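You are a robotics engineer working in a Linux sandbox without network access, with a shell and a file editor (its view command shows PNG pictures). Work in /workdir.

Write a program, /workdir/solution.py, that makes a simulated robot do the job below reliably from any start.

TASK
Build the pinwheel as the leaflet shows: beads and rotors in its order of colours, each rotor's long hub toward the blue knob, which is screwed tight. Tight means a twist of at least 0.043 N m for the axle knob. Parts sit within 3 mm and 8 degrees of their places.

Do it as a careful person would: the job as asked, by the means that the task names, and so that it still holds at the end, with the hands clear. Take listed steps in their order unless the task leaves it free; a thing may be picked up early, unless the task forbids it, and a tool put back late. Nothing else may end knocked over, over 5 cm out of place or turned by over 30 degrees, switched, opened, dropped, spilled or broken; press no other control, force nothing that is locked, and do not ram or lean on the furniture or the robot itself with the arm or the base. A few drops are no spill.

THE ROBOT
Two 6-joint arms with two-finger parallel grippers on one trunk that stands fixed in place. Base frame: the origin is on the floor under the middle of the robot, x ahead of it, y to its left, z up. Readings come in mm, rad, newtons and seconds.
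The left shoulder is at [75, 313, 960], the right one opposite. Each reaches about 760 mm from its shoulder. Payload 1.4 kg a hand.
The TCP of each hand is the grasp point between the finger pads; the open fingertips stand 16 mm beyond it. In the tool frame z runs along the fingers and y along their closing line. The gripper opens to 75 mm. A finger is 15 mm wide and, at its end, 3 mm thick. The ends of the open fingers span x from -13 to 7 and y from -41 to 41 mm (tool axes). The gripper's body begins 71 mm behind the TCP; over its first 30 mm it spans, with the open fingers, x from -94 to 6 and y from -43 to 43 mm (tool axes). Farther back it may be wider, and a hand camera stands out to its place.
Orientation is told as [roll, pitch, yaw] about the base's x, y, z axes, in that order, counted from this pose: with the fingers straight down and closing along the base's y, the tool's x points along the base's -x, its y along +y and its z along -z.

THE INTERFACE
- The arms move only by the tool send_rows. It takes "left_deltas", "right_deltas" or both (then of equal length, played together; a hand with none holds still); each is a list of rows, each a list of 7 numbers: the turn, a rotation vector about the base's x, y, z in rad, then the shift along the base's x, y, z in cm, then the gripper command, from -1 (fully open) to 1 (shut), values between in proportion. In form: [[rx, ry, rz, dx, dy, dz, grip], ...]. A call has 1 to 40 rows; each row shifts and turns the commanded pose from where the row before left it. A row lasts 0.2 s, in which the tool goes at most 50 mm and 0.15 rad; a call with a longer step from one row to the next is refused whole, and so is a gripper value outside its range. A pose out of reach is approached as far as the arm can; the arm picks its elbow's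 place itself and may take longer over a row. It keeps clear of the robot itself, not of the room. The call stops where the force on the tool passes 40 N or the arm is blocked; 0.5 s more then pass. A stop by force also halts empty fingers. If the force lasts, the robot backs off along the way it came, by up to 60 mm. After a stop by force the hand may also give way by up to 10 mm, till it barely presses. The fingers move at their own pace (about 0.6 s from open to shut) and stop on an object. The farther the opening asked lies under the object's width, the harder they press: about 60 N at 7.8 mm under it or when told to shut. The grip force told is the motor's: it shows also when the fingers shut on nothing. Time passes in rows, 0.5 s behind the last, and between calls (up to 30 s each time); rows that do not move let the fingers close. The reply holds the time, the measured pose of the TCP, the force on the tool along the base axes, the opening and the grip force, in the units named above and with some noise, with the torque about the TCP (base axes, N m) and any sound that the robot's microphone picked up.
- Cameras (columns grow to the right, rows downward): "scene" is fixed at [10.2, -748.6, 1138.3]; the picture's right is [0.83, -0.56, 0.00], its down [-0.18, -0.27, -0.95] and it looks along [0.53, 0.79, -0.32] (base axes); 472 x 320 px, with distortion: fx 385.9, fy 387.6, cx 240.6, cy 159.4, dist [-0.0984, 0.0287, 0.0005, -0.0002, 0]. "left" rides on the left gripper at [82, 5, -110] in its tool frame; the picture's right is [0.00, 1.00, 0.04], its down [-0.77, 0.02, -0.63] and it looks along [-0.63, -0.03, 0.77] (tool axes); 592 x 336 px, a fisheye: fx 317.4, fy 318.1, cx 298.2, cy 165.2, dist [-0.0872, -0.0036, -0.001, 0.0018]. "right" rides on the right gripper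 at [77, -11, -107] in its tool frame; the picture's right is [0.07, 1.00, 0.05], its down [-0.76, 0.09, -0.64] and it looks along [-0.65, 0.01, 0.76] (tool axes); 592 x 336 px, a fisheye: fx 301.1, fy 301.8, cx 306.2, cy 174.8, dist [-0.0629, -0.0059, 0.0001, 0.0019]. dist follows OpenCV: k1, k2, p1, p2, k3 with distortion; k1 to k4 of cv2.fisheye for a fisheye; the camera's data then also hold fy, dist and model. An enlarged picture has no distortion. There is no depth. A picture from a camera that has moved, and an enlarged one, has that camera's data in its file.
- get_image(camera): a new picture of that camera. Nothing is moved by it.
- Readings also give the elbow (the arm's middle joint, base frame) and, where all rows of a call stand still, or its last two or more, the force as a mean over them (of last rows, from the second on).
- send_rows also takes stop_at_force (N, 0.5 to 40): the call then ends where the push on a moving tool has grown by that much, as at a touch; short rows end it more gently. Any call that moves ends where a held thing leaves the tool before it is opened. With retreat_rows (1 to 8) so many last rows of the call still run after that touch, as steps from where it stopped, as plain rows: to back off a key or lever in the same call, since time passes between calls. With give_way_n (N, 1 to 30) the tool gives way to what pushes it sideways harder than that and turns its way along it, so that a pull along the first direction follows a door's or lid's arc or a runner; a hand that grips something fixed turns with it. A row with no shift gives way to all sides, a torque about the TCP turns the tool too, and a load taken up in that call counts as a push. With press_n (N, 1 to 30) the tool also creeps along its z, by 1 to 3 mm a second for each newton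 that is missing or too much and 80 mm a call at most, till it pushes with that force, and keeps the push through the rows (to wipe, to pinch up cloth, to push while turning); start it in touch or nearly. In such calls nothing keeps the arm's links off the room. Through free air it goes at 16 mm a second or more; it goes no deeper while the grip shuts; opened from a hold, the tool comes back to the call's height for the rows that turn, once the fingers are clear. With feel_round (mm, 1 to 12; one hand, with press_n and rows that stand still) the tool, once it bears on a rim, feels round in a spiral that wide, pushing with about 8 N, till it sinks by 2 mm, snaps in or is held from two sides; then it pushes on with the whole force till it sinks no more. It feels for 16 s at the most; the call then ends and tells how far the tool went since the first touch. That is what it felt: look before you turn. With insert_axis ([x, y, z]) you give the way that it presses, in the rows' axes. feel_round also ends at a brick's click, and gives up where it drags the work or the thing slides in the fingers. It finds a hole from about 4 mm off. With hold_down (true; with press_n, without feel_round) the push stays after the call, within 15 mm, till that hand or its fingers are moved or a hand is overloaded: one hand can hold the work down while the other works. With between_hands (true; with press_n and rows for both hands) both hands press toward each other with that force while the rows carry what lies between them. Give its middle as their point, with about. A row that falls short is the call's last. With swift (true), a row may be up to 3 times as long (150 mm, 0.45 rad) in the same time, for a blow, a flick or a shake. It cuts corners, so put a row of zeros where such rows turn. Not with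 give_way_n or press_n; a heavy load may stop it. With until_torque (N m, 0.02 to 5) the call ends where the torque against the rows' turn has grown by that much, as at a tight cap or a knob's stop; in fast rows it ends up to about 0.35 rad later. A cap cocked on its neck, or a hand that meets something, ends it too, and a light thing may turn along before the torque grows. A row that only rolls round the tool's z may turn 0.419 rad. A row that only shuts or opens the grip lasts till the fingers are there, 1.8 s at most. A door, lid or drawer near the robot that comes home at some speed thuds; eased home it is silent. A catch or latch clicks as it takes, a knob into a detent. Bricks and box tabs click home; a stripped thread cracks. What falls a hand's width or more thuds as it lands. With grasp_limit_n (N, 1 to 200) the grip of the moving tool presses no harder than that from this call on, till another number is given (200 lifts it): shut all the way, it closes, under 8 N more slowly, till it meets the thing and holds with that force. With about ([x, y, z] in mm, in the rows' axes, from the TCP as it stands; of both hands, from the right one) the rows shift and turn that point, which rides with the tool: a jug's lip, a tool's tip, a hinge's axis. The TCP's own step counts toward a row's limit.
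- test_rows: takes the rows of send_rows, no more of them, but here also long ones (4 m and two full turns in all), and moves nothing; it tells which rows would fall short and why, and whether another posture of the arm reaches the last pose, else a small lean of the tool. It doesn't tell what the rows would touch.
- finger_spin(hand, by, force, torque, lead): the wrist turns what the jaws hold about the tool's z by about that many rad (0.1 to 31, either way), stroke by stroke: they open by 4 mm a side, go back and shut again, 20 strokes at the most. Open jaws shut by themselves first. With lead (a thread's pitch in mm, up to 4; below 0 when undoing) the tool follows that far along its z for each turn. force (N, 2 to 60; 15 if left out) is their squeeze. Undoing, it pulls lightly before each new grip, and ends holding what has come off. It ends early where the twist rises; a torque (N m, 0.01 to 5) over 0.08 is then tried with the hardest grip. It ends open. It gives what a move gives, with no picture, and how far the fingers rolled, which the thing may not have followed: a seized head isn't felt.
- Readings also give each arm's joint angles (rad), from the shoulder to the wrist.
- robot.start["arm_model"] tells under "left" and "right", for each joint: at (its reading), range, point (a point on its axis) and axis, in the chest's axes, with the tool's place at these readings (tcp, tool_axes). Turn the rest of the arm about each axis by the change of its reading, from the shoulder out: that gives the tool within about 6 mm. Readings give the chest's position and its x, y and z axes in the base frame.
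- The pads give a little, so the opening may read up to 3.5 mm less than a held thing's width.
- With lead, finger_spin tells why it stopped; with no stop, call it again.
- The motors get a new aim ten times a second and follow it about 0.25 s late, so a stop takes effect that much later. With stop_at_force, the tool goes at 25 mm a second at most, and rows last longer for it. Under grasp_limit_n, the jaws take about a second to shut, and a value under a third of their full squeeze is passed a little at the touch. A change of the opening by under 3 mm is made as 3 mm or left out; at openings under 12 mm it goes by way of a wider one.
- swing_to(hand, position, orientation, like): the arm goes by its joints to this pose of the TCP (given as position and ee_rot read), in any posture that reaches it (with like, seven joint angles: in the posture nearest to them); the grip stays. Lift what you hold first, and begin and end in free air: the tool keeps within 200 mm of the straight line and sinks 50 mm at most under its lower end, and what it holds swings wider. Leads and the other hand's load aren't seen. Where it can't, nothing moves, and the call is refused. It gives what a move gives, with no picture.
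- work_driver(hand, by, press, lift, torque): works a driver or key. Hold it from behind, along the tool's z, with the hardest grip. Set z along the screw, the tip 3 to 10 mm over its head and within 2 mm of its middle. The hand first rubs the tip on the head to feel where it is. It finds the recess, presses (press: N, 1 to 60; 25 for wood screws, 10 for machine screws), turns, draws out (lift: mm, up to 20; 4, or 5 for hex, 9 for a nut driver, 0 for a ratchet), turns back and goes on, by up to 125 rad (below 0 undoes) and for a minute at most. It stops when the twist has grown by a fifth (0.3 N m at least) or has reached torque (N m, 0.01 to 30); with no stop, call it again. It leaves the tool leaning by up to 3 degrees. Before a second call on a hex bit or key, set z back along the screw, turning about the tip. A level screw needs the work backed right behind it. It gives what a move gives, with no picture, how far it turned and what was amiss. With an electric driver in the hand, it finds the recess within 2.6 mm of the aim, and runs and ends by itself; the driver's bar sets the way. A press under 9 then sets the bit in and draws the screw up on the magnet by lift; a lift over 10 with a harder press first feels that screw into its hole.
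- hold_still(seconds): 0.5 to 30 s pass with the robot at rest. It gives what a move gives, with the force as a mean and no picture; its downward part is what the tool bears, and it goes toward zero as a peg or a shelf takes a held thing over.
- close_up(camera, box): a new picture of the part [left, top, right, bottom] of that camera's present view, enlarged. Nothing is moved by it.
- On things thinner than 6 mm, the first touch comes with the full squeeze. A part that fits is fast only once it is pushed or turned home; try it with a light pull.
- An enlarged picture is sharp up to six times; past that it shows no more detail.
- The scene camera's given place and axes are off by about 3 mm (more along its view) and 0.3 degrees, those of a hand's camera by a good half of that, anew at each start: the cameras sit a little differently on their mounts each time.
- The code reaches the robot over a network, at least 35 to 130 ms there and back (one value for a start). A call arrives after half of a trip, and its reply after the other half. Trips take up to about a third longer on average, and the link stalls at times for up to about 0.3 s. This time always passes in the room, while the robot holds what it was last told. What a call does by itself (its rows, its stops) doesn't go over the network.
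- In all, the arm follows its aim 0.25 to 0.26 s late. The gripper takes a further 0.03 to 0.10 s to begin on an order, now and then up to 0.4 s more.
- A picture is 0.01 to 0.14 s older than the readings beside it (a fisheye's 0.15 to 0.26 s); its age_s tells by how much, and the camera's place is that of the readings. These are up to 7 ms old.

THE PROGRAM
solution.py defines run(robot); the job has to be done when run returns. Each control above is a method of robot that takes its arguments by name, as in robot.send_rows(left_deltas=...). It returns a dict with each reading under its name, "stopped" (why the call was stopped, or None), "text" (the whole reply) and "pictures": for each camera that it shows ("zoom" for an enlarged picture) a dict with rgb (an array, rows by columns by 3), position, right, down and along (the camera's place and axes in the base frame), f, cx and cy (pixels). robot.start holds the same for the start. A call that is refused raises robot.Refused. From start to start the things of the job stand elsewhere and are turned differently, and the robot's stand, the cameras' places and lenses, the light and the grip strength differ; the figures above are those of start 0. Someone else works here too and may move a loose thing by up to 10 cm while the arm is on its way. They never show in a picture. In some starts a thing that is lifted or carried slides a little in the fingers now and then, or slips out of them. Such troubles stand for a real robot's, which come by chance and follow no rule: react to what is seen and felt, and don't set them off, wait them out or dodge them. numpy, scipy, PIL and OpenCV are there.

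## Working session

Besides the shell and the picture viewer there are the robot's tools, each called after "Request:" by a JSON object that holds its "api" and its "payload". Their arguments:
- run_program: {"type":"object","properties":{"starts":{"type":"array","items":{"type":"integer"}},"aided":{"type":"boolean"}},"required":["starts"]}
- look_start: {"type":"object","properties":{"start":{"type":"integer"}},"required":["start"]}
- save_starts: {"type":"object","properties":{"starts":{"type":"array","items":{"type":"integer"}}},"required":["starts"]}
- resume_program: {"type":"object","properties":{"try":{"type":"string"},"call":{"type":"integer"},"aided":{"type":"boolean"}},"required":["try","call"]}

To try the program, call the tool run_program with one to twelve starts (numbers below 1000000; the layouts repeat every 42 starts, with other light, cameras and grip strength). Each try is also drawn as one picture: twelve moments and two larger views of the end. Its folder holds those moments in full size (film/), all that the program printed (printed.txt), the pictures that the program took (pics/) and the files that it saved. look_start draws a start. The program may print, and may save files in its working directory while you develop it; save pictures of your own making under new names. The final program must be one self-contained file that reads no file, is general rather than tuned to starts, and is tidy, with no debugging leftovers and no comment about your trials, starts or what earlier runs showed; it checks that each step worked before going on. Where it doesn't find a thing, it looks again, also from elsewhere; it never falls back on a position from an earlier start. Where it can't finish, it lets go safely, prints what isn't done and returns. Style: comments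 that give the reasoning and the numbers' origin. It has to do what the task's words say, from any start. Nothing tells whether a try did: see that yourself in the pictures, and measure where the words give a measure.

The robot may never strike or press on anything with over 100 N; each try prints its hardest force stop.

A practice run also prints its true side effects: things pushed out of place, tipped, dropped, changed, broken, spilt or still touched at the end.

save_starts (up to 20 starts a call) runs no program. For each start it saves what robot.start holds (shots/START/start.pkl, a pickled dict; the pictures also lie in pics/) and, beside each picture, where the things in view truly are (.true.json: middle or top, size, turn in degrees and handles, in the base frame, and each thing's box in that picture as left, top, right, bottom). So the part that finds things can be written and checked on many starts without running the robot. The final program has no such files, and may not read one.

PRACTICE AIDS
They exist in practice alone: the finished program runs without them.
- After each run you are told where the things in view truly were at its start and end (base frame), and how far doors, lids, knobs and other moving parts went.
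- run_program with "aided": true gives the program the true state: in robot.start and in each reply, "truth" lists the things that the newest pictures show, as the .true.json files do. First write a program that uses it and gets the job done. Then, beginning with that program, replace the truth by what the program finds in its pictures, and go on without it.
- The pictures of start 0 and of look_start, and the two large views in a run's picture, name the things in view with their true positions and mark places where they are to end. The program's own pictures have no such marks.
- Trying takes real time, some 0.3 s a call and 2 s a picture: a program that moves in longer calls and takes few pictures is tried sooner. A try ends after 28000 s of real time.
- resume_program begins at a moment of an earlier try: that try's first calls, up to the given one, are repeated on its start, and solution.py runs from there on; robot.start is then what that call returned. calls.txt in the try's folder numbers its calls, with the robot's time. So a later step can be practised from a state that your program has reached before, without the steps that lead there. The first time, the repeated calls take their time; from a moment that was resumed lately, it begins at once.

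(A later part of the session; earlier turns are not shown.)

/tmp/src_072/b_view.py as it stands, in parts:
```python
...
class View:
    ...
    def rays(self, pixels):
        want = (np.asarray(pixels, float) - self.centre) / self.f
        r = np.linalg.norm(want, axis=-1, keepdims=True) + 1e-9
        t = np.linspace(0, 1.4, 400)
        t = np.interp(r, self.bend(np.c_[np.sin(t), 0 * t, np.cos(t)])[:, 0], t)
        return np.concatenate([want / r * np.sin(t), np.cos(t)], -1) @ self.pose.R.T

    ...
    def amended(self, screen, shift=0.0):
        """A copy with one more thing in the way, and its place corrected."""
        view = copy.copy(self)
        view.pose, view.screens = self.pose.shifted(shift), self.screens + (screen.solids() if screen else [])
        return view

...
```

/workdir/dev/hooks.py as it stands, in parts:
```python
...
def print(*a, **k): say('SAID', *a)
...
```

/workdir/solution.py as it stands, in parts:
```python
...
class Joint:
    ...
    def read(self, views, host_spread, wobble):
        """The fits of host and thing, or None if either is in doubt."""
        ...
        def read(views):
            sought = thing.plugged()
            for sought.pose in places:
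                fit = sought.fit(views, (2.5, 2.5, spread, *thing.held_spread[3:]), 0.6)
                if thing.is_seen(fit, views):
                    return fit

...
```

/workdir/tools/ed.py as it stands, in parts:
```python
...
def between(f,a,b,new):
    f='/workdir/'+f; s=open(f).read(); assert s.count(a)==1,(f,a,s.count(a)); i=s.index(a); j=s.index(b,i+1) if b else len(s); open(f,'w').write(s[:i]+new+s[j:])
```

```bash
cd /workdir && grep -n -B2 -A8 "def on_plane" src/*.py; grep -n "on_plane\|rays\?(" src/*.py dev/{hooks,full,aid}.py tools/{lib,dry}.py
```

```text
src/b_view.py-42-        return np.concatenate([want / r * np.sin(t), np.cos(t)], -1) @ self.pose.R.T
src/b_view.py-43-
src/b_view.py:44:    def on_plane(self, pixels, point, normal=Z):
src/b_view.py-45-        d = self.rays(pixels)
src/b_view.py-46-        return self.pose.p + d * ((point - self.pose.p) @ normal / (d @ normal))[..., None]
src/b_view.py-47-
src/b_view.py-48-    def amended(self, screen, shift=0.0):
src/b_view.py-49-        """A copy with one more thing in the way, and its place corrected."""
src/b_view.py-50-        view = copy.copy(self)
src/b_view.py-51-        view.pose, view.screens = self.pose.shifted(shift), self.screens + (screen.solids() if screen else [])
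src/b_view.py-52-        return view
src/a_geom.py:67:    vector = np.asarray(axis, float) * np.asarray(angle)[..., None]
src/a_geom.py:78:    return (matrix @ np.asarray(v, float)[..., None])[..., 0]
src/a_geom.py:95:    azimuth, elevation = np.broadcast_arrays(azimuth, elevation)
src/a_geom.py:104:    return np.array(list(itertools.product(*zip(low, high))), float)
src/a_geom.py:112:        self.R = np.array(np.broadcast_to(R, stack + (3, 3)), float)
src/a_geom.py:113:        self.p = np.array(np.broadcast_to(p, stack + (3,)), float)
src/a_geom.py:121:        return np.asarray(points, float) @ self.R.swapaxes(-1, -2) + self.p[..., None, :]
src/a_geom.py:139:        d = np.asarray(d, float)
src/a_geom.py:178:        return np.array([values[part].max(0) for part in self.parts])
src/a_geom.py:194:        eye, points = np.broadcast_arrays(eye, points)
src/b_view.py:11:        self.size = np.array(self.rgb.shape[1::-1])
src/b_view.py:12:        self.f = np.array([picture["f"], picture.get("fy", picture["f"])])
src/b_view.py:13:        self.centre = np.array([picture["cx"], picture["cy"]])
src/b_view.py:15:        axes = np.array([picture["right"], picture["down"], picture["along"]]).T
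src/b_view.py:37:    def rays(self, pixels):
src/b_view.py:38:        want = (np.asarray(pixels, float) - self.centre) / self.f
src/b_view.py:44:    def on_plane(self, pixels, point, normal=Z):
src/b_view.py:45:        d = self.rays(pixels)
src/b_view.py:105:            value = np.float32(self.level(3 * round((floor + inner[0, 2]) / 3)) @ unit(np.array(cue, float)))
src/b_view.py:113:        found = zip(best[top], np.asarray(turns)[scores.argmax(0)[top]], self.grid[top] + floor * Z)
src/c_fit.py:11:ANY, DARKER = np.zeros(3), np.array([-1.0, 0, 0])
src/c_fit.py:16:    return np.asarray(a) * (1 - t) + np.asarray(b) * t, np.broadcast_to(seen, n), cue
src/c_fit.py:35:        self.u, self.normal = u, unit(run[keep]) @ np.array([[0.0, -1.0], [1.0, 0.0]])
src/c_fit.py:97:        spread, d = np.asarray(spread, float), np.zeros(len(spread))
src/d_things.py:16:LEANS = np.array([-32, -26, -20, -14, -7, 0, 10, 20, 28, 35, 41, 46, 49]) * DEG
src/d_things.py:40:                              int(2.2 * np.sqrt(z[i + 1] - z[i])), abs(graze) < 1, side * np.array(cue)))
src/d_things.py:56:            edges.append(line(side(a + out), side(b + out), n, 1 * facing + beyond, way * np.array(cue)))
src/d_things.py:92:        self.cue = np.array(CUES[self.colour], float)
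src/d_things.py:188:        leans = np.array([-32, -27, -7, 0, 10, 20, 43, 48]) * DEG   # from the outer four the hand can lean over by TIP
src/d_things.py:194:        return lathe(pose @ self.toppled(self.scale), np.array(self.profile) * self.scale, eye, cue)
src/d_things.py:265:        return lathe(pose, np.array(self.profile) * k, eye)[:3 if self.profile[0][0] else 2]
src/d_things.py:294:        return Pose(rot(Y, -np.pi / 2), np.array([self.height / 2, 0, self.radius]) * self.scale)
src/d_things.py:354:        return (pose or self.pose) @ Pose(rot(Y, np.pi / 2), np.array([self.axle_end, 0, self.axle_height]) * self.scale)
src/d_things.py:358:        shaft = np.array([(0, -self.bare), (2.85, -self.bare), (2.85, -10.5), (0, -10.5)])
src/d_things.py:360:                + lathe(tip, np.array(self.thread) * k, eye, n=10)[2:] + lathe(tip, shaft * k, eye)[2:])
src/d_things.py:397:        w, h, a = np.array([self.radius, self.wood, self.hole]) * self.scale
src/d_things.py:412:class Tray(Thing):
src/d_things.py:434:class StickTray(Tray):
src/e_arm.py:7:LOW = np.array([-2.5, -1.535, 0.3, -1.535, -1.535, -2.059])
src/e_arm.py:8:HIGH = np.array([2.5, 2.059, 3.054, 1.535, 1.535, 2.059])
src/e_arm.py:14:SAG = np.array([0, 0.55, 1.1, 4.5, 14, 0]) / 1000
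src/e_arm.py:15:PLAY = np.array([2.6, 1, 0, 0.7, 1.3, 1]) / 1000
src/e_arm.py:16:LAG = np.array([0.7, 3.5, 3.5, 14, 11, 11]) / 1000
src/e_arm.py:17:STIFFNESS = np.array([400, 350, 500, 10.5, 10.5, 10.5])     # N m per rad between aim and motor, from the force readings
src/e_arm.py:21:FINGER = np.array([(6.5, 0, 16), (-6, 0, 16), (6.5, 3, 16), (-6, 3, 16), (6.5, 22, -49), (6.5, 0, -66), (6.5, 22, -66),
src/e_arm.py:29:    q = np.asarray(q, float)
src/e_arm.py:80:        self.rest = np.array([0, 0, 1.5, 1.3, 0, 0])    # hand high over the table's edge
src/e_arm.py:133:        parts = ((tool, hand), (knuckle, np.array([(0, 0, 0, 48), (40, 0, 45, 38), (74, 0, 60, 42)])),
src/e_arm.py:157:        self.moment, self.posture = np.array(reply[self.side + "_moment"]), list(reply[self.side + "_joint angles"])
src/f_room.py:77:            return (np.array(gaps) - radii).min(-1)
src/f_room.py:89:        ends = np.array([start, goal])
src/f_room.py:96:            a, b = np.broadcast_arrays(a, b)
src/f_room.py:122:                tips = np.array([path[-1] for path in tree])
src/g_calibrate.py:12:    PRIOR = np.array(ARM + ARM + [50, 50, 30, 0.2, 0.03])
src/g_calibrate.py:32:        camera = arm.tool(arm.true(np.array([v.read for v in views]), np.array([v.slack for v in views]))) @ arm.mount
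src/g_calibrate.py:78:            stops.append(q[norm(q[:, None] - np.array(visited + stops)).min(1).argmax()])
src/g_calibrate.py:116:        room.go(arm, np.array([-arm.outward * yaw * DEG, 0.1, 1.4, pitch, 0, 0]))
src/h_handle.py:40:        cost = np.array([strain(room, arm, thing, self.grips, places) for arm in room.arms])
src/i_join.py:103:            if self.arm.leeway(self.arm.joints(self.tool(np.array([-10, 15])))).min() < 0:
src/i_join.py:314:        tools = self.tool(np.array([[-7], [self.CATCH]]), -np.multiply.outer(angles[:, None], Z))
src/i_join.py:324:        plane = np.array([axis, unit(np.cross(axis, self.goal.p - after.pose.p))])
src/j_survey.py:32:    return np.array([(170, min(y, out)), (x + 310, max(y, out))])
src/j_survey.py:100:    left = [Leaflet(Pose()), StickTray(Pose()), Stick(Pose()), *(Bead(Pose(), c) for c in colours), Block(Pose()),
src/j_survey.py:102:    right = [left[0], Tray(Pose()), *(Rotor(Pose(), c) for c in colours), Knob(Pose())]
dev/hooks.py:43:    if VERB[0]: say('    fit', self, [v.n for v in views], f.x[:3], f.x[3:6] / DEG, (np.array(f.shares) * 100).round().astype(int))
dev/aid.py:27:        return [np.array([(x, y, z) for x in (-210, 210) for y, z in ((-97, 0), (97, 0), (30, 265), (45, 265))]) / self.scale]
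dev/aid.py:32:            for k in [k for k in seen if k[0] == t['name'] and norm(np.array(k[1]) - t['centre']) < 8]: del seen[k]
tools/lib.py:20:        j=json.load(open(f[0][:-3]+'json')); j['rgb']=np.array(Image.open(f[0]).convert('RGB')); v=View(j)
tools/lib.py:30:        for t in v.truth or []: seen[(t['name'],tuple(np.round(np.array(t['centre'])/10)))]=t
tools/lib.py:38:    return np.ascontiguousarray(np.clip(im,0,255).astype(np.uint8)[::-1,::-1])
tools/lib.py:49:    f=F[pics.index(call)]; j=json.load(open(f[:-3]+'json')); j['rgb']=np.array(Image.open(f).convert('RGB')); v=View(j)
tools/dry.py:27:        to=np.array([r.uniform(340,640),r.uniform(-400,200),0])
tools/dry.py:72:        else: print('NOWAY',w,arm.side,(arm.q/DEG).round(),(goal/DEG).round(),self.gauge(arm)(np.array([arm.q,goal])).round(),'other',(self.other(arm).q/DEG).round())
```

```bash
cd /workdir && sed -n 25,60p src/b_view.py && grep -n "\.rays(\|on_plane(" src/*.py; cat tools/ed.py; wc solution.py
```

```text
            t = np.arctan2(r, c[..., 2])
            s = np.minimum(t, 1.4) ** 2     # the polynomial means nothing beyond the lens's rim
            return c[..., :2] * (t * (1 + s * (k[0] + s * (k[1] + s * (k[2] + s * k[3])))) / r)[..., None]
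        u = c[..., :2] / np.maximum(c[..., 2:], 1e-3)
        if self.lens == "radial":           # the tangential terms stay under 0.3 px
            s = np.minimum((u ** 2).sum(-1, keepdims=True), 1.0)
            u = u * (1 + s * (k[0] + s * (k[1] + s * k[4])))
        return u

    def project(self, points, pose=None):
        return self.bend((pose or self.pose).inv()(points)) * self.f + self.centre

    def rays(self, pixels):
        want = (np.asarray(pixels, float) - self.centre) / self.f
        r = np.linalg.norm(want, axis=-1, keepdims=True) + 1e-9
        t = np.linspace(0, 1.4, 400)
        t = np.interp(r, self.bend(np.c_[np.sin(t), 0 * t, np.cos(t)])[:, 0], t)
        return np.concatenate([want / r * np.sin(t), np.cos(t)], -1) @ self.pose.R.T

    def on_plane(self, pixels, point, normal=Z):
        d = self.rays(pixels)
        return self.pose.p + d * ((point - self.pose.p) @ normal / (d @ normal))[..., None]

    def amended(self, screen, shift=0.0):
        """A copy with one more thing in the way, and its place corrected."""
        view = copy.copy(self)
        view.pose, view.screens = self.pose.shifted(shift), self.screens + (screen.solids() if screen else [])
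        return view

    def hidden(self, points):
        return Solids(self.screens).hide(self.pose.p, points) if self.screens else np.zeros(points.shape[:-1], bool)

    def inside(self, pixels, margin=0):
        return ((pixels >= margin) & (pixels <= self.size - 1 - margin)).all(-1)

    def sample(self, pixels, image=None):
src/b_view.py:44:    def on_plane(self, pixels, point, normal=Z):
src/b_view.py:45:        d = self.rays(pixels)
def sub(f,a,b):
    f='/workdir/'+f; s=open(f).read(); assert s.count(a)==1,(f,a,s.count(a)); open(f,'w').write(s.replace(a,b))
def between(f,a,b,new):
    f='/workdir/'+f; s=open(f).read(); assert s.count(a)==1,(f,a,s.count(a)); i=s.index(a); j=s.index(b,i+1) if b else len(s); open(f,'w').write(s[:i]+new+s[j:])
  2432  15629 121482 solution.py
```

```bash
cd /workdir && python - <<'E'
exec(open('tools/ed.py').read())
between('src/b_view.py',"    def rays(","    def amended(","")
E
python tools/build.py && python -m py_compile solution.py && python -m pyflakes solution.py; grep -n "open(\|pickle\|hook\|\.save\|imwrite" solution.py | head; grep -n -i "start [0-9]\|trial\|earlier run\|layout\|tried" solution.py | head -20; cp solution.py /tmp/final_072.py; rm -rf /tmp/src_072; cp -r src /tmp/src_072; python -c "
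import importlib.util
s=importlib.util.spec_from_file_location('s','solution.py');m=importlib.util.module_from_spec(s);s.loader.exec_module(m);print(m.run)"
```

```text
2421 lines
11:4. The knob is tried with a light pull, and turned until it withstands more than the twist asked for.
366:    """The change of parameters that lays most pieces on edges: random trials, narrowed round
381:        trials = best[random.integers(len(best), size=2500)] + (random.normal(size=(2500, len(gain))) * step) @ ways
382:        trials = np.vstack([best, trials])
383:        at = np.clip(np.rint(trials @ slope.T).astype(int) + reach, 0, 2 * reach)
384:        score = soft[rows, at].sum(1) / max(len(rows), 1) - 0.004 * ((trials + offset) ** 2).sum(1)
385:        best = trials[np.argsort(-score)[:40]]
2019:    TRIAL = 12 * DEG    # enough to take up the give of wrist and pinwheel
2072:        self.turn(angle, angle + self.TRIAL, depth, 0.3)
2075:        self.turn(angle + self.TRIAL, angle, depth, 0.6)
2076:        self.turn(angle, angle + self.TRIAL, depth, 0.3)
2086:        start, end = self.arc() - (0, self.TRIAL)
2088:        for _ in range(15 + int(self.TURNS[1] * 2 * np.pi / max(end - start, self.TRIAL))):    # 15 may be short
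2092:            stopped = self.turn(start, start + self.TRIAL if withstood else end, depth, 0.9, until_torque=limit)
<function run at 0x7fe5079a7c40>
python3.13: No module named pyflakes
```

```bash
cd /workdir && ls -d runs/* | tail -8 && cmp solution.py /tmp/final_072.py && wc solution.py
```

```text
runs/070_start72
runs/070_start73
runs/071_start22
runs/071_start27
runs/071_start47
runs/071_start66
runs/071_start70
runs/071_start73
  2421  15563 120948 solution.py
```

Request:
{"api": "run_program", "payload": {"starts": [32,33,34,35,36,37,38,39,40,41]}}

```text
start 32: the program ran to its end; ended at 1751 s after 715 calls; force stops 0; side effects: none; picture: runs/072_start32/film.png
truly, at the start (base frame, mm): pinwheel foot middle [476.0, -290.0, 754.0], turned 54.0 degrees; square stick middle [430.0, -55.0, 757.0], turned 86.0 degrees; axle block middle [450.0, -4.0, 759.0], turned -101.0 degrees; pinwheel rotor middle [377.0, -450.0, 756.0], turned 6.0 degrees; large bead middle [438.0, 99.0, 758.0], turned 174.0 degrees; pinwheel rotor middle [256.0, -526.0, 756.0], turned 92.0 degrees; large bead middle [518.0, 112.0, 758.0], turned -50.0 degrees; pinwheel rotor middle [268.0, -393.0, 756.0], turned -103.0 degrees; large bead middle [288.0, 67.0, 753.0], turned 135.0 degrees; axle spacer middle [350.0, -5.0, 748.0], turned 171.0 degrees; axle spacer middle [429.0, 35.0, 748.0], turned -42.0 degrees; axle knob middle [375.0, -626.0, 751.0], turned -163.0 degrees; rotor tray middle [325.0, -490.0, 747.0], turned -106.0 degrees; stick parts tray middle [448.0, 21.0, 749.0], turned -101.0 degrees; pinwheel leaflet middle [688.0, -308.0, 871.0], turned -105.0 degrees
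truly, at the end (base frame, mm): pinwheel foot middle [476.0, -290.0, 754.0], turned 54.0 degrees; square stick middle [476.0, -292.0, 834.0], turned -36.0 degrees; axle block middle [447.0, -334.0, 917.0], turned -36.0 degrees; pinwheel rotor middle [456.0, -321.0, 920.0], turned 142.0 degrees; large bead middle [476.0, -292.0, 839.0], turned 98.0 degrees; pinwheel rotor middle [442.0, -341.0, 919.0], turned 148.0 degrees; large bead middle [476.0, -292.0, 811.0], turned -135.0 degrees; pinwheel rotor middle [427.0, -360.0, 918.0], turned 148.0 degrees; large bead middle [476.0, -291.0, 783.0], turned 56.0 degrees; axle spacer middle [418.0, -374.0, 917.0], turned -38.0 degrees; axle spacer middle [466.0, -308.0, 921.0], turned 146.0 degrees; axle knob middle [411.0, -382.0, 917.0], turned -36.0 degrees; rotor tray middle [325.0, -490.0, 747.0], turned -106.0 degrees; pinwheel leaflet middle [688.0, -308.0, 871.0], turned -105.0 degrees; stick parts tray middle [449.0, 21.0, 749.0], turned -101.0 degrees
the white bead isn't where it was; starting that step afresh
The pinwheel is built and its knob is tight.

start 33: the program ran to its end; ended at 1779 s after 779 calls; force stops 0; side effects: none; picture: runs/072_start33/film.png
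truly, at the start (base frame, mm): pinwheel foot middle [595.0, -72.0, 760.0], turned 28.0 degrees; square stick middle [533.0, 139.0, 760.0], turned 126.0 degrees; axle block middle [531.0, 190.0, 765.0], turned 125.0 degrees; pinwheel rotor middle [499.0, -281.0, 762.0], turned 27.0 degrees; large bead middle [701.0, 235.0, 759.0], turned -80.0 degrees; pinwheel rotor middle [362.0, -430.0, 762.0], turned 17.0 degrees; large bead middle [533.0, 376.0, 759.0], turned 48.0 degrees; pinwheel rotor middle [367.0, -232.0, 762.0], turned -53.0 degrees; large bead middle [412.0, 245.0, 764.0], turned 3.0 degrees; axle spacer middle [394.0, 153.0, 749.0], turned 88.0 degrees; axle spacer middle [459.0, 197.0, 754.0], turned 172.0 degrees; axle knob middle [338.0, -316.0, 756.0], turned 98.0 degrees; rotor tray middle [459.0, -343.0, 752.0], turned -91.0 degrees; stick parts tray middle [523.0, 209.0, 754.0], turned -73.0 degrees
truly, at the end (base frame, mm): pinwheel foot middle [595.0, -72.0, 760.0], turned 28.0 degrees; square stick middle [594.0, -73.0, 842.0], turned -152.0 degrees; axle block middle [548.0, -98.0, 928.0], turned -62.0 degrees; pinwheel rotor middle [562.0, -91.0, 931.0], turned 116.0 degrees; large bead middle [595.0, -73.0, 847.0], turned -102.0 degrees; pinwheel rotor middle [540.0, -103.0, 929.0], turned -64.0 degrees; large bead middle [594.0, -73.0, 818.0], turned -78.0 degrees; pinwheel rotor middle [518.0, -114.0, 928.0], turned 175.0 degrees; large bead middle [595.0, -73.0, 789.0], turned 5.0 degrees; axle spacer middle [503.0, -122.0, 927.0], turned -66.0 degrees; axle knob middle [493.0, -128.0, 927.0], turned -58.0 degrees; rotor tray middle [459.0, -343.0, 752.0], turned -91.0 degrees; stick parts tray middle [523.0, 209.0, 754.0], turned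 -73.0 degrees
The pinwheel is built and its knob is tight.

start 34: the program ran to its end; ended at 1660 s after 675 calls; force stops 0; side effects: none; picture: runs/072_start34/film.png
truly, at the start (base frame, mm): pinwheel foot middle [431.0, -2.0, 761.0], turned 75.0 degrees; square stick middle [330.0, 132.0, 760.0], turned -72.0 degrees; axle block middle [322.0, 222.0, 765.0], turned 130.0 degrees; pinwheel rotor middle [438.0, -208.0, 762.0], turned -147.0 degrees; large bead middle [462.0, 346.0, 760.0], turned 163.0 degrees; pinwheel rotor middle [337.0, -369.0, 762.0], turned -28.0 degrees; large bead middle [193.0, 403.0, 760.0], turned 2.0 degrees; pinwheel rotor middle [317.0, -222.0, 762.0], turned -71.0 degrees; large bead middle [201.0, 338.0, 765.0], turned -82.0 degrees; axle spacer middle [253.0, 274.0, 754.0], turned 160.0 degrees; axle spacer middle [204.0, 229.0, 754.0], turned -25.0 degrees; axle knob middle [430.0, -305.0, 757.0], turned 7.0 degrees; stick parts tray middle [314.0, 239.0, 755.0], turned -81.0 degrees; rotor tray middle [413.0, -277.0, 752.0], turned -83.0 degrees; pinwheel leaflet middle [640.0, 113.0, 877.0], turned -80.0 degrees
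truly, at the end (base frame, mm): pinwheel foot middle [430.0, -2.0, 761.0], turned 75.0 degrees; square stick middle [430.0, -4.0, 846.0], turned -105.0 degrees; axle block middle [417.0, -57.0, 935.0], turned -15.0 degrees; pinwheel rotor middle [422.0, -40.0, 938.0], turned -15.0 degrees; large bead middle [431.0, -3.0, 851.0], turned 121.0 degrees; pinwheel rotor middle [415.0, -66.0, 937.0], turned -15.0 degrees; large bead middle [431.0, -3.0, 821.0], turned 46.0 degrees; pinwheel rotor middle [408.0, -91.0, 936.0], turned -33.0 degrees; large bead middle [430.0, -2.0, 791.0], turned 52.0 degrees; axle spacer middle [404.0, -107.0, 935.0], turned -15.0 degrees; axle knob middle [401.0, -118.0, 935.0], turned -14.0 degrees; rotor tray middle [413.0, -277.0, 752.0], turned -83.0 degrees; stick parts tray middle [313.0, 239.0, 755.0], turned -81.0 degrees
The pinwheel is built and its knob is tight.

start 35: the program ran to its end; ended at 1995 s after 788 calls; force stops 0; side effects: none; picture: runs/072_start35/film.png
truly, at the start (base frame, mm): pinwheel foot middle [448.0, -251.0, 750.0], turned 157.0 degrees; square stick middle [382.0, -119.0, 750.0], turned 83.0 degrees; axle block middle [390.0, -43.0, 756.0], turned -109.0 degrees; pinwheel rotor middle [341.0, -488.0, 752.0], turned 4.0 degrees; large bead middle [588.0, 83.0, 749.0], turned 128.0 degrees; pinwheel rotor middle [240.0, -597.0, 752.0], turned 71.0 degrees; large bead middle [273.0, 83.0, 749.0], turned -57.0 degrees; pinwheel rotor middle [191.0, -444.0, 752.0], turned -23.0 degrees; large bead middle [385.0, 189.0, 749.0], turned 76.0 degrees; axle spacer middle [374.0, -76.0, 745.0], turned 23.0 degrees; axle spacer middle [372.0, 34.0, 745.0], turned 70.0 degrees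; axle knob middle [321.0, -651.0, 747.0], turned -62.0 degrees; rotor tray middle [280.0, -522.0, 743.0], turned -100.0 degrees; pinwheel leaflet middle [641.0, -310.0, 868.0], turned -103.0 degrees; stick parts tray middle [409.0, -11.0, 746.0], turned -104.0 degrees
truly, at the end (base frame, mm): pinwheel foot middle [444.0, -251.0, 750.0], turned 157.0 degrees; square stick middle [445.0, -252.0, 831.0], turned 67.0 degrees; axle block middle [425.0, -300.0, 915.0], turned -23.0 degrees; pinwheel rotor middle [431.0, -286.0, 918.0], turned 141.0 degrees; large bead middle [445.0, -253.0, 835.0], turned 157.0 degrees; pinwheel rotor middle [422.0, -308.0, 916.0], turned 161.0 degrees; large bead middle [444.0, -252.0, 807.0], turned 112.0 degrees; pinwheel rotor middle [412.0, -331.0, 915.0], turned 159.0 degrees; large bead middle [444.0, -251.0, 779.0], turned -8.0 degrees; axle spacer middle [438.0, -271.0, 919.0], turned 155.0 degrees; axle spacer middle [406.0, -346.0, 914.0], turned 138.0 degrees; axle knob middle [401.0, -356.0, 914.0], turned -27.0 degrees; rotor tray middle [280.0, -522.0, 743.0], turned -100.0 degrees; pinwheel leaflet middle [641.0, -310.0, 868.0], turned -103.0 degrees
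The pinwheel is built and its knob is tight.

start 36: the program ran to its end; ended at 1789 s after 729 calls; force stops 0; side effects: none; picture: runs/072_start36/film.png
truly, at the start (base frame, mm): pinwheel foot middle [502.0, 31.0, 750.0], turned -47.0 degrees; square stick middle [393.0, 170.0, 752.0], turned 105.0 degrees; axle block middle [406.0, 236.0, 755.0], turned -85.0 degrees; pinwheel rotor middle [450.0, -198.0, 752.0], turned -150.0 degrees; large bead middle [557.0, 311.0, 749.0], turned 8.0 degrees; pinwheel rotor middle [329.0, -349.0, 752.0], turned -76.0 degrees; large bead middle [241.0, 243.0, 749.0], turned 29.0 degrees; pinwheel rotor middle [311.0, -239.0, 752.0], turned 32.0 degrees; large bead middle [401.0, 432.0, 749.0], turned -14.0 degrees; axle spacer middle [295.0, 207.0, 744.0], turned 138.0 degrees; axle spacer middle [248.0, 308.0, 739.0], turned -141.0 degrees; axle knob middle [499.0, -396.0, 746.0], turned 154.0 degrees; stick parts tray middle [397.0, 260.0, 745.0], turned -85.0 degrees; rotor tray middle [415.0, -277.0, 742.0], turned -87.0 degrees; pinwheel leaflet middle [729.0, 153.0, 867.0], turned -82.0 degrees
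truly, at the end (base frame, mm): pinwheel foot middle [501.0, 31.0, 750.0], turned -47.0 degrees; square stick middle [501.0, 29.0, 832.0], turned 43.0 degrees; axle block middle [462.0, -7.0, 918.0], turned -48.0 degrees; pinwheel rotor middle [475.0, 4.0, 921.0], turned -50.0 degrees; large bead middle [501.0, 29.0, 837.0], turned -46.0 degrees; pinwheel rotor middle [457.0, -13.0, 920.0], turned 107.0 degrees; large bead middle [500.0, 30.0, 808.0], turned 117.0 degrees; pinwheel rotor middle [438.0, -29.0, 919.0], turned 133.0 degrees; large bead middle [501.0, 31.0, 779.0], turned -141.0 degrees; axle spacer middle [487.0, 16.0, 922.0], turned -44.0 degrees; axle spacer middle [426.0, -41.0, 918.0], turned 133.0 degrees; axle knob middle [417.0, -49.0, 918.0], turned -45.0 degrees; stick parts tray middle [397.0, 260.0, 745.0], turned -85.0 degrees; rotor tray middle [414.0, -277.0, 742.0], turned -87.0 degrees
the yellow spacer isn't where it was; starting that step afresh
The pinwheel is built and its knob is tight.

start 37: the program ran to its end; ended at 1872 s after 800 calls; force stops 0; side effects: none; picture: runs/072_start37/film.png
truly, at the start (base frame, mm): pinwheel foot middle [363.0, -202.0, 759.0], turned -110.0 degrees; square stick middle [385.0, -33.0, 761.0], turned 84.0 degrees; axle block middle [399.0, 28.0, 763.0], turned -103.0 degrees; pinwheel rotor middle [349.0, -455.0, 761.0], turned -52.0 degrees; large bead middle [576.0, 140.0, 758.0], turned 59.0 degrees; pinwheel rotor middle [190.0, -533.0, 761.0], turned 173.0 degrees; large bead middle [420.0, 235.0, 758.0], turned -54.0 degrees; pinwheel rotor middle [242.0, -407.0, 761.0], turned -64.0 degrees; large bead middle [276.0, 192.0, 758.0], turned -59.0 degrees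; axle spacer middle [291.0, 18.0, 753.0], turned -26.0 degrees; axle spacer middle [255.0, 92.0, 748.0], turned 39.0 degrees; axle knob middle [304.0, -570.0, 755.0], turned 42.0 degrees; stick parts tray middle [398.0, 54.0, 753.0], turned -103.0 degrees; rotor tray middle [286.0, -478.0, 751.0], turned -112.0 degrees; pinwheel leaflet middle [668.0, -206.0, 876.0], turned -98.0 degrees
truly, at the end (base frame, mm): pinwheel foot middle [363.0, -202.0, 759.0], turned -110.0 degrees; square stick middle [362.0, -202.0, 842.0], turned -20.0 degrees; axle block middle [311.0, -184.0, 929.0], turned -110.0 degrees; pinwheel rotor middle [326.0, -190.0, 932.0], turned -106.0 degrees; large bead middle [362.0, -202.0, 847.0], turned 27.0 degrees; pinwheel rotor middle [303.0, -181.0, 930.0], turned -113.0 degrees; large bead middle [363.0, -202.0, 818.0], turned -61.0 degrees; pinwheel rotor middle [279.0, -173.0, 929.0], turned -106.0 degrees; large bead middle [363.0, -202.0, 789.0], turned 180.0 degrees; axle spacer middle [263.0, -167.0, 928.0], turned -110.0 degrees; axle spacer middle [342.0, -196.0, 933.0], turned -107.0 degrees; axle knob middle [253.0, -163.0, 928.0], turned -112.0 degrees; rotor tray middle [286.0, -478.0, 751.0], turned -112.0 degrees; stick parts tray middle [398.0, 54.0, 753.0], turned -103.0 degrees; pinwheel leaflet middle [668.0, -206.0, 876.0], turned -98.0 degrees
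The pinwheel is built and its knob is tight.

start 38: the program ran to its end; ended at 1087 s after 901 calls; force stops 0; side effects: none; picture: runs/072_start38/film.png
truly, at the start (base frame, mm): pinwheel foot middle [338.0, -217.0, 749.0], turned -106.0 degrees; square stick middle [353.0, -43.0, 749.0], turned 88.0 degrees; axle block middle [367.0, -1.0, 756.0], turned 82.0 degrees; pinwheel rotor middle [314.0, -434.0, 752.0], turned 6.0 degrees; large bead middle [437.0, 66.0, 753.0], turned 164.0 degrees; pinwheel rotor middle [154.0, -525.0, 752.0], turned 45.0 degrees; large bead middle [386.0, 207.0, 748.0], turned 51.0 degrees; pinwheel rotor middle [187.0, -378.0, 752.0], turned 80.0 degrees; large bead middle [231.0, 209.0, 748.0], turned 72.0 degrees; axle spacer middle [204.0, 15.0, 738.0], turned 117.0 degrees; axle spacer middle [334.0, 68.0, 743.0], turned 63.0 degrees; axle knob middle [220.0, -600.0, 746.0], turned 177.0 degrees; stick parts tray middle [364.0, 24.0, 744.0], turned -98.0 degrees; rotor tray middle [246.0, -478.0, 742.0], turned -104.0 degrees; pinwheel leaflet middle [640.0, -229.0, 866.0], turned -90.0 degrees
truly, at the end (base frame, mm): pinwheel foot middle [338.0, -217.0, 749.0], turned -106.0 degrees; square stick middle [353.0, -43.0, 749.0], turned 88.0 degrees; axle block middle [367.0, -1.0, 756.0], turned 82.0 degrees; pinwheel rotor middle [314.0, -434.0, 752.0], turned 6.0 degrees; large bead middle [437.0, 66.0, 753.0], turned 164.0 degrees; pinwheel rotor middle [154.0, -525.0, 752.0], turned 45.0 degrees; large bead middle [386.0, 207.0, 748.0], turned 51.0 degrees; pinwheel rotor middle [187.0, -378.0, 752.0], turned 80.0 degrees; large bead middle [231.0, 209.0, 748.0], turned 72.0 degrees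; axle spacer middle [204.0, 15.0, 738.0], turned 117.0 degrees; axle spacer middle [334.0, 68.0, 743.0], turned 63.0 degrees; axle knob middle [220.0, -600.0, 746.0], turned 177.0 degrees; pinwheel leaflet middle [640.0, -229.0, 866.0], turned -90.0 degrees; rotor tray middle [246.0, -478.0, 742.0], turned -104.0 degrees; stick parts tray middle [364.0, 24.0, 744.0], turned -98.0 degrees
the foot wasn't found; calibrating afresh
The pinwheel isn't finished: the foot wasn't found. Fitted so far: nothing; all other parts are still to be fitted.

start 39: the program ran to its end; ended at 1863 s after 727 calls; force stops 0; side effects: none; picture: runs/072_start39/film.png
truly, at the start (base frame, mm): pinwheel foot middle [482.0, 54.0, 752.0], turned 39.0 degrees; square stick middle [460.0, 204.0, 753.0], turned 92.0 degrees; axle block middle [467.0, 257.0, 754.0], turned 96.0 degrees; pinwheel rotor middle [591.0, -157.0, 754.0], turned -114.0 degrees; large bead middle [549.0, 390.0, 756.0], turned 61.0 degrees; pinwheel rotor middle [470.0, -270.0, 754.0], turned 68.0 degrees; large bead middle [331.0, 477.0, 751.0], turned 30.0 degrees; pinwheel rotor middle [466.0, -160.0, 754.0], turned 114.0 degrees; large bead middle [477.0, 479.0, 751.0], turned -168.0 degrees; axle spacer middle [393.0, 327.0, 745.0], turned 164.0 degrees; axle spacer middle [357.0, 287.0, 745.0], turned -161.0 degrees; axle knob middle [629.0, -273.0, 748.0], turned 63.0 degrees; stick parts tray middle [460.0, 293.0, 746.0], turned -79.0 degrees; rotor tray middle [541.0, -213.0, 743.0], turned -87.0 degrees
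truly, at the end (base frame, mm): pinwheel foot middle [482.0, 54.0, 752.0], turned 39.0 degrees; square stick middle [481.0, 53.0, 836.0], turned -51.0 degrees; axle block middle [440.0, 18.0, 923.0], turned -51.0 degrees; pinwheel rotor middle [453.0, 29.0, 926.0], turned -62.0 degrees; large bead middle [481.0, 52.0, 840.0], turned -5.0 degrees; pinwheel rotor middle [434.0, 13.0, 925.0], turned 127.0 degrees; large bead middle [481.0, 53.0, 811.0], turned -128.0 degrees; pinwheel rotor middle [414.0, -3.0, 923.0], turned 70.0 degrees; large bead middle [481.0, 53.0, 782.0], turned 93.0 degrees; axle spacer middle [401.0, -14.0, 923.0], turned -48.0 degrees; axle knob middle [392.0, -21.0, 923.0], turned -50.0 degrees; stick parts tray middle [460.0, 293.0, 746.0], turned -79.0 degrees; rotor tray middle [541.0, -213.0, 743.0], turned -87.0 degrees
truly, parts that move: brown carton back bottom flap turns from 90 (shut) to 0 (open) degrees: 0 at the start, 0 to 0 on the way, 0 at the end
The pinwheel is built and its knob is tight.

start 40: the program ran to its end; ended at 1769 s after 775 calls; force stops 0; side effects: none; picture: runs/072_start40/film.png
truly, at the start (base frame, mm): pinwheel foot middle [574.0, -81.0, 754.0], turned 3.0 degrees; square stick middle [450.0, 52.0, 757.0], turned -94.0 degrees; axle block middle [484.0, 117.0, 759.0], turned -102.0 degrees; pinwheel rotor middle [475.0, -317.0, 757.0], turned -145.0 degrees; large bead middle [670.0, 156.0, 753.0], turned 119.0 degrees; pinwheel rotor middle [349.0, -419.0, 757.0], turned -126.0 degrees; large bead middle [321.0, 146.0, 753.0], turned -95.0 degrees; pinwheel rotor middle [353.0, -271.0, 757.0], turned -73.0 degrees; large bead middle [512.0, 308.0, 753.0], turned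 -89.0 degrees; axle spacer middle [390.0, 112.0, 748.0], turned -7.0 degrees; axle spacer middle [451.0, 195.0, 748.0], turned 104.0 degrees; axle knob middle [510.0, -434.0, 751.0], turned 140.0 degrees; rotor tray middle [429.0, -362.0, 747.0], turned -107.0 degrees; stick parts tray middle [482.0, 144.0, 749.0], turned -102.0 degrees
truly, at the end (base frame, mm): pinwheel foot middle [574.0, -81.0, 754.0], turned 3.0 degrees; square stick middle [572.0, -82.0, 837.0], turned -177.0 degrees; axle block middle [520.0, -87.0, 922.0], turned -87.0 degrees; pinwheel rotor middle [536.0, -86.0, 925.0], turned -89.0 degrees; large bead middle [572.0, -83.0, 841.0], turned 110.0 degrees; pinwheel rotor middle [511.0, -87.0, 924.0], turned 76.0 degrees; large bead middle [573.0, -82.0, 813.0], turned -99.0 degrees; pinwheel rotor middle [486.0, -89.0, 923.0], turned -104.0 degrees; large bead middle [573.0, -82.0, 784.0], turned 33.0 degrees; axle spacer middle [469.0, -90.0, 922.0], turned 94.0 degrees; axle spacer middle [552.0, -85.0, 926.0], turned 98.0 degrees; axle knob middle [458.0, -90.0, 922.0], turned 99.0 degrees; rotor tray middle [429.0, -362.0, 747.0], turned -107.0 degrees; stick parts tray middle [483.0, 144.0, 749.0], turned -102.0 degrees
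The pinwheel is built and its knob is tight.

start 41: the program ran to its end; ended at 1833 s after 760 calls; force stops 0; side effects: none; picture: runs/072_start41/film.png
truly, at the start (base frame, mm): pinwheel foot middle [405.0, -102.0, 754.0], turned 0.0 degrees; square stick middle [349.0, 74.0, 754.0], turned 78.0 degrees; axle block middle [373.0, 100.0, 758.0], turned -102.0 degrees; pinwheel rotor middle [396.0, -341.0, 756.0], turned -11.0 degrees; large bead middle [281.0, 241.0, 758.0], turned 97.0 degrees; pinwheel rotor middle [222.0, -457.0, 756.0], turned 60.0 degrees; large bead middle [442.0, 171.0, 758.0], turned 116.0 degrees; pinwheel rotor middle [217.0, -298.0, 756.0], turned -44.0 degrees; large bead middle [344.0, 312.0, 753.0], turned 152.0 degrees; axle spacer middle [195.0, 94.0, 743.0], turned 54.0 degrees; axle spacer middle [328.0, 180.0, 748.0], turned 30.0 degrees; axle knob middle [302.0, -484.0, 750.0], turned 136.0 degrees; stick parts tray middle [351.0, 138.0, 748.0], turned -96.0 degrees; rotor tray middle [311.0, -392.0, 746.0], turned -102.0 degrees; pinwheel leaflet middle [657.0, -86.0, 871.0], turned -95.0 degrees
truly, at the end (base frame, mm): pinwheel foot middle [400.0, -99.0, 754.0], turned 4.0 degrees; square stick middle [398.0, -98.0, 839.0], turned 94.0 degrees; axle block middle [344.0, -101.0, 926.0], turned -86.0 degrees; pinwheel rotor middle [360.0, -100.0, 929.0], turned 94.0 degrees; large bead middle [398.0, -99.0, 843.0], turned 51.0 degrees; pinwheel rotor middle [335.0, -102.0, 928.0], turned -110.0 degrees; large bead middle [399.0, -99.0, 814.0], turned 41.0 degrees; pinwheel rotor middle [310.0, -103.0, 927.0], turned -107.0 degrees; large bead middle [398.0, -99.0, 785.0], turned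 5.0 degrees; axle spacer middle [293.0, -104.0, 926.0], turned 121.0 degrees; axle spacer middle [377.0, -99.0, 930.0], turned -89.0 degrees; axle knob middle [281.0, -105.0, 926.0], turned 72.0 degrees; rotor tray middle [311.0, -392.0, 746.0], turned -102.0 degrees; stick parts tray middle [351.0, 138.0, 748.0], turned -96.0 degrees
The pinwheel is built and its knob is tight.
```

```bash
cd /workdir && ls runs/072_start32 runs/072_start32/film && ls runs/072_start32/pics | wc -l && ls runs/072_start32/pics | head -40 && ls runs/072_start38/pics | wc -l
```

```text
runs/072_start32:
calls.txt
film
film.png
pics
printed.txt
solution.py

runs/072_start32/film:
00_0s.png
01_37s.png
02_107s.png
03_174s.png
04_258s.png
05_424s.png
06_594s.png
07_915s.png
08_1075s.png
09_1258s.png
10_1555s.png
11_1751s.png
412
000_left.json
000_left.png
000_right.json
000_right.png
000_scene.json
000_scene.png
005_left.json
005_left.png
006_zoom.json
006_zoom.png
007_zoom.json
007_zoom.png
008_zoom.json
008_zoom.png
010_left.json
010_left.png
012_zoom.json
012_zoom.png
016_right.json
016_right.png
017_zoom.json
017_zoom.png
022_zoom.json
022_zoom.png
025_zoom.json
025_zoom.png
028_zoom.json
028_zoom.png
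031_zoom.json
031_zoom.png
033_zoom.json
033_zoom.png
036_zoom.json
036_zoom.png
038_zoom.json
038_zoom.png
041_zoom.json
041_zoom.png
045_zoom.json
045_zoom.png
1374
```

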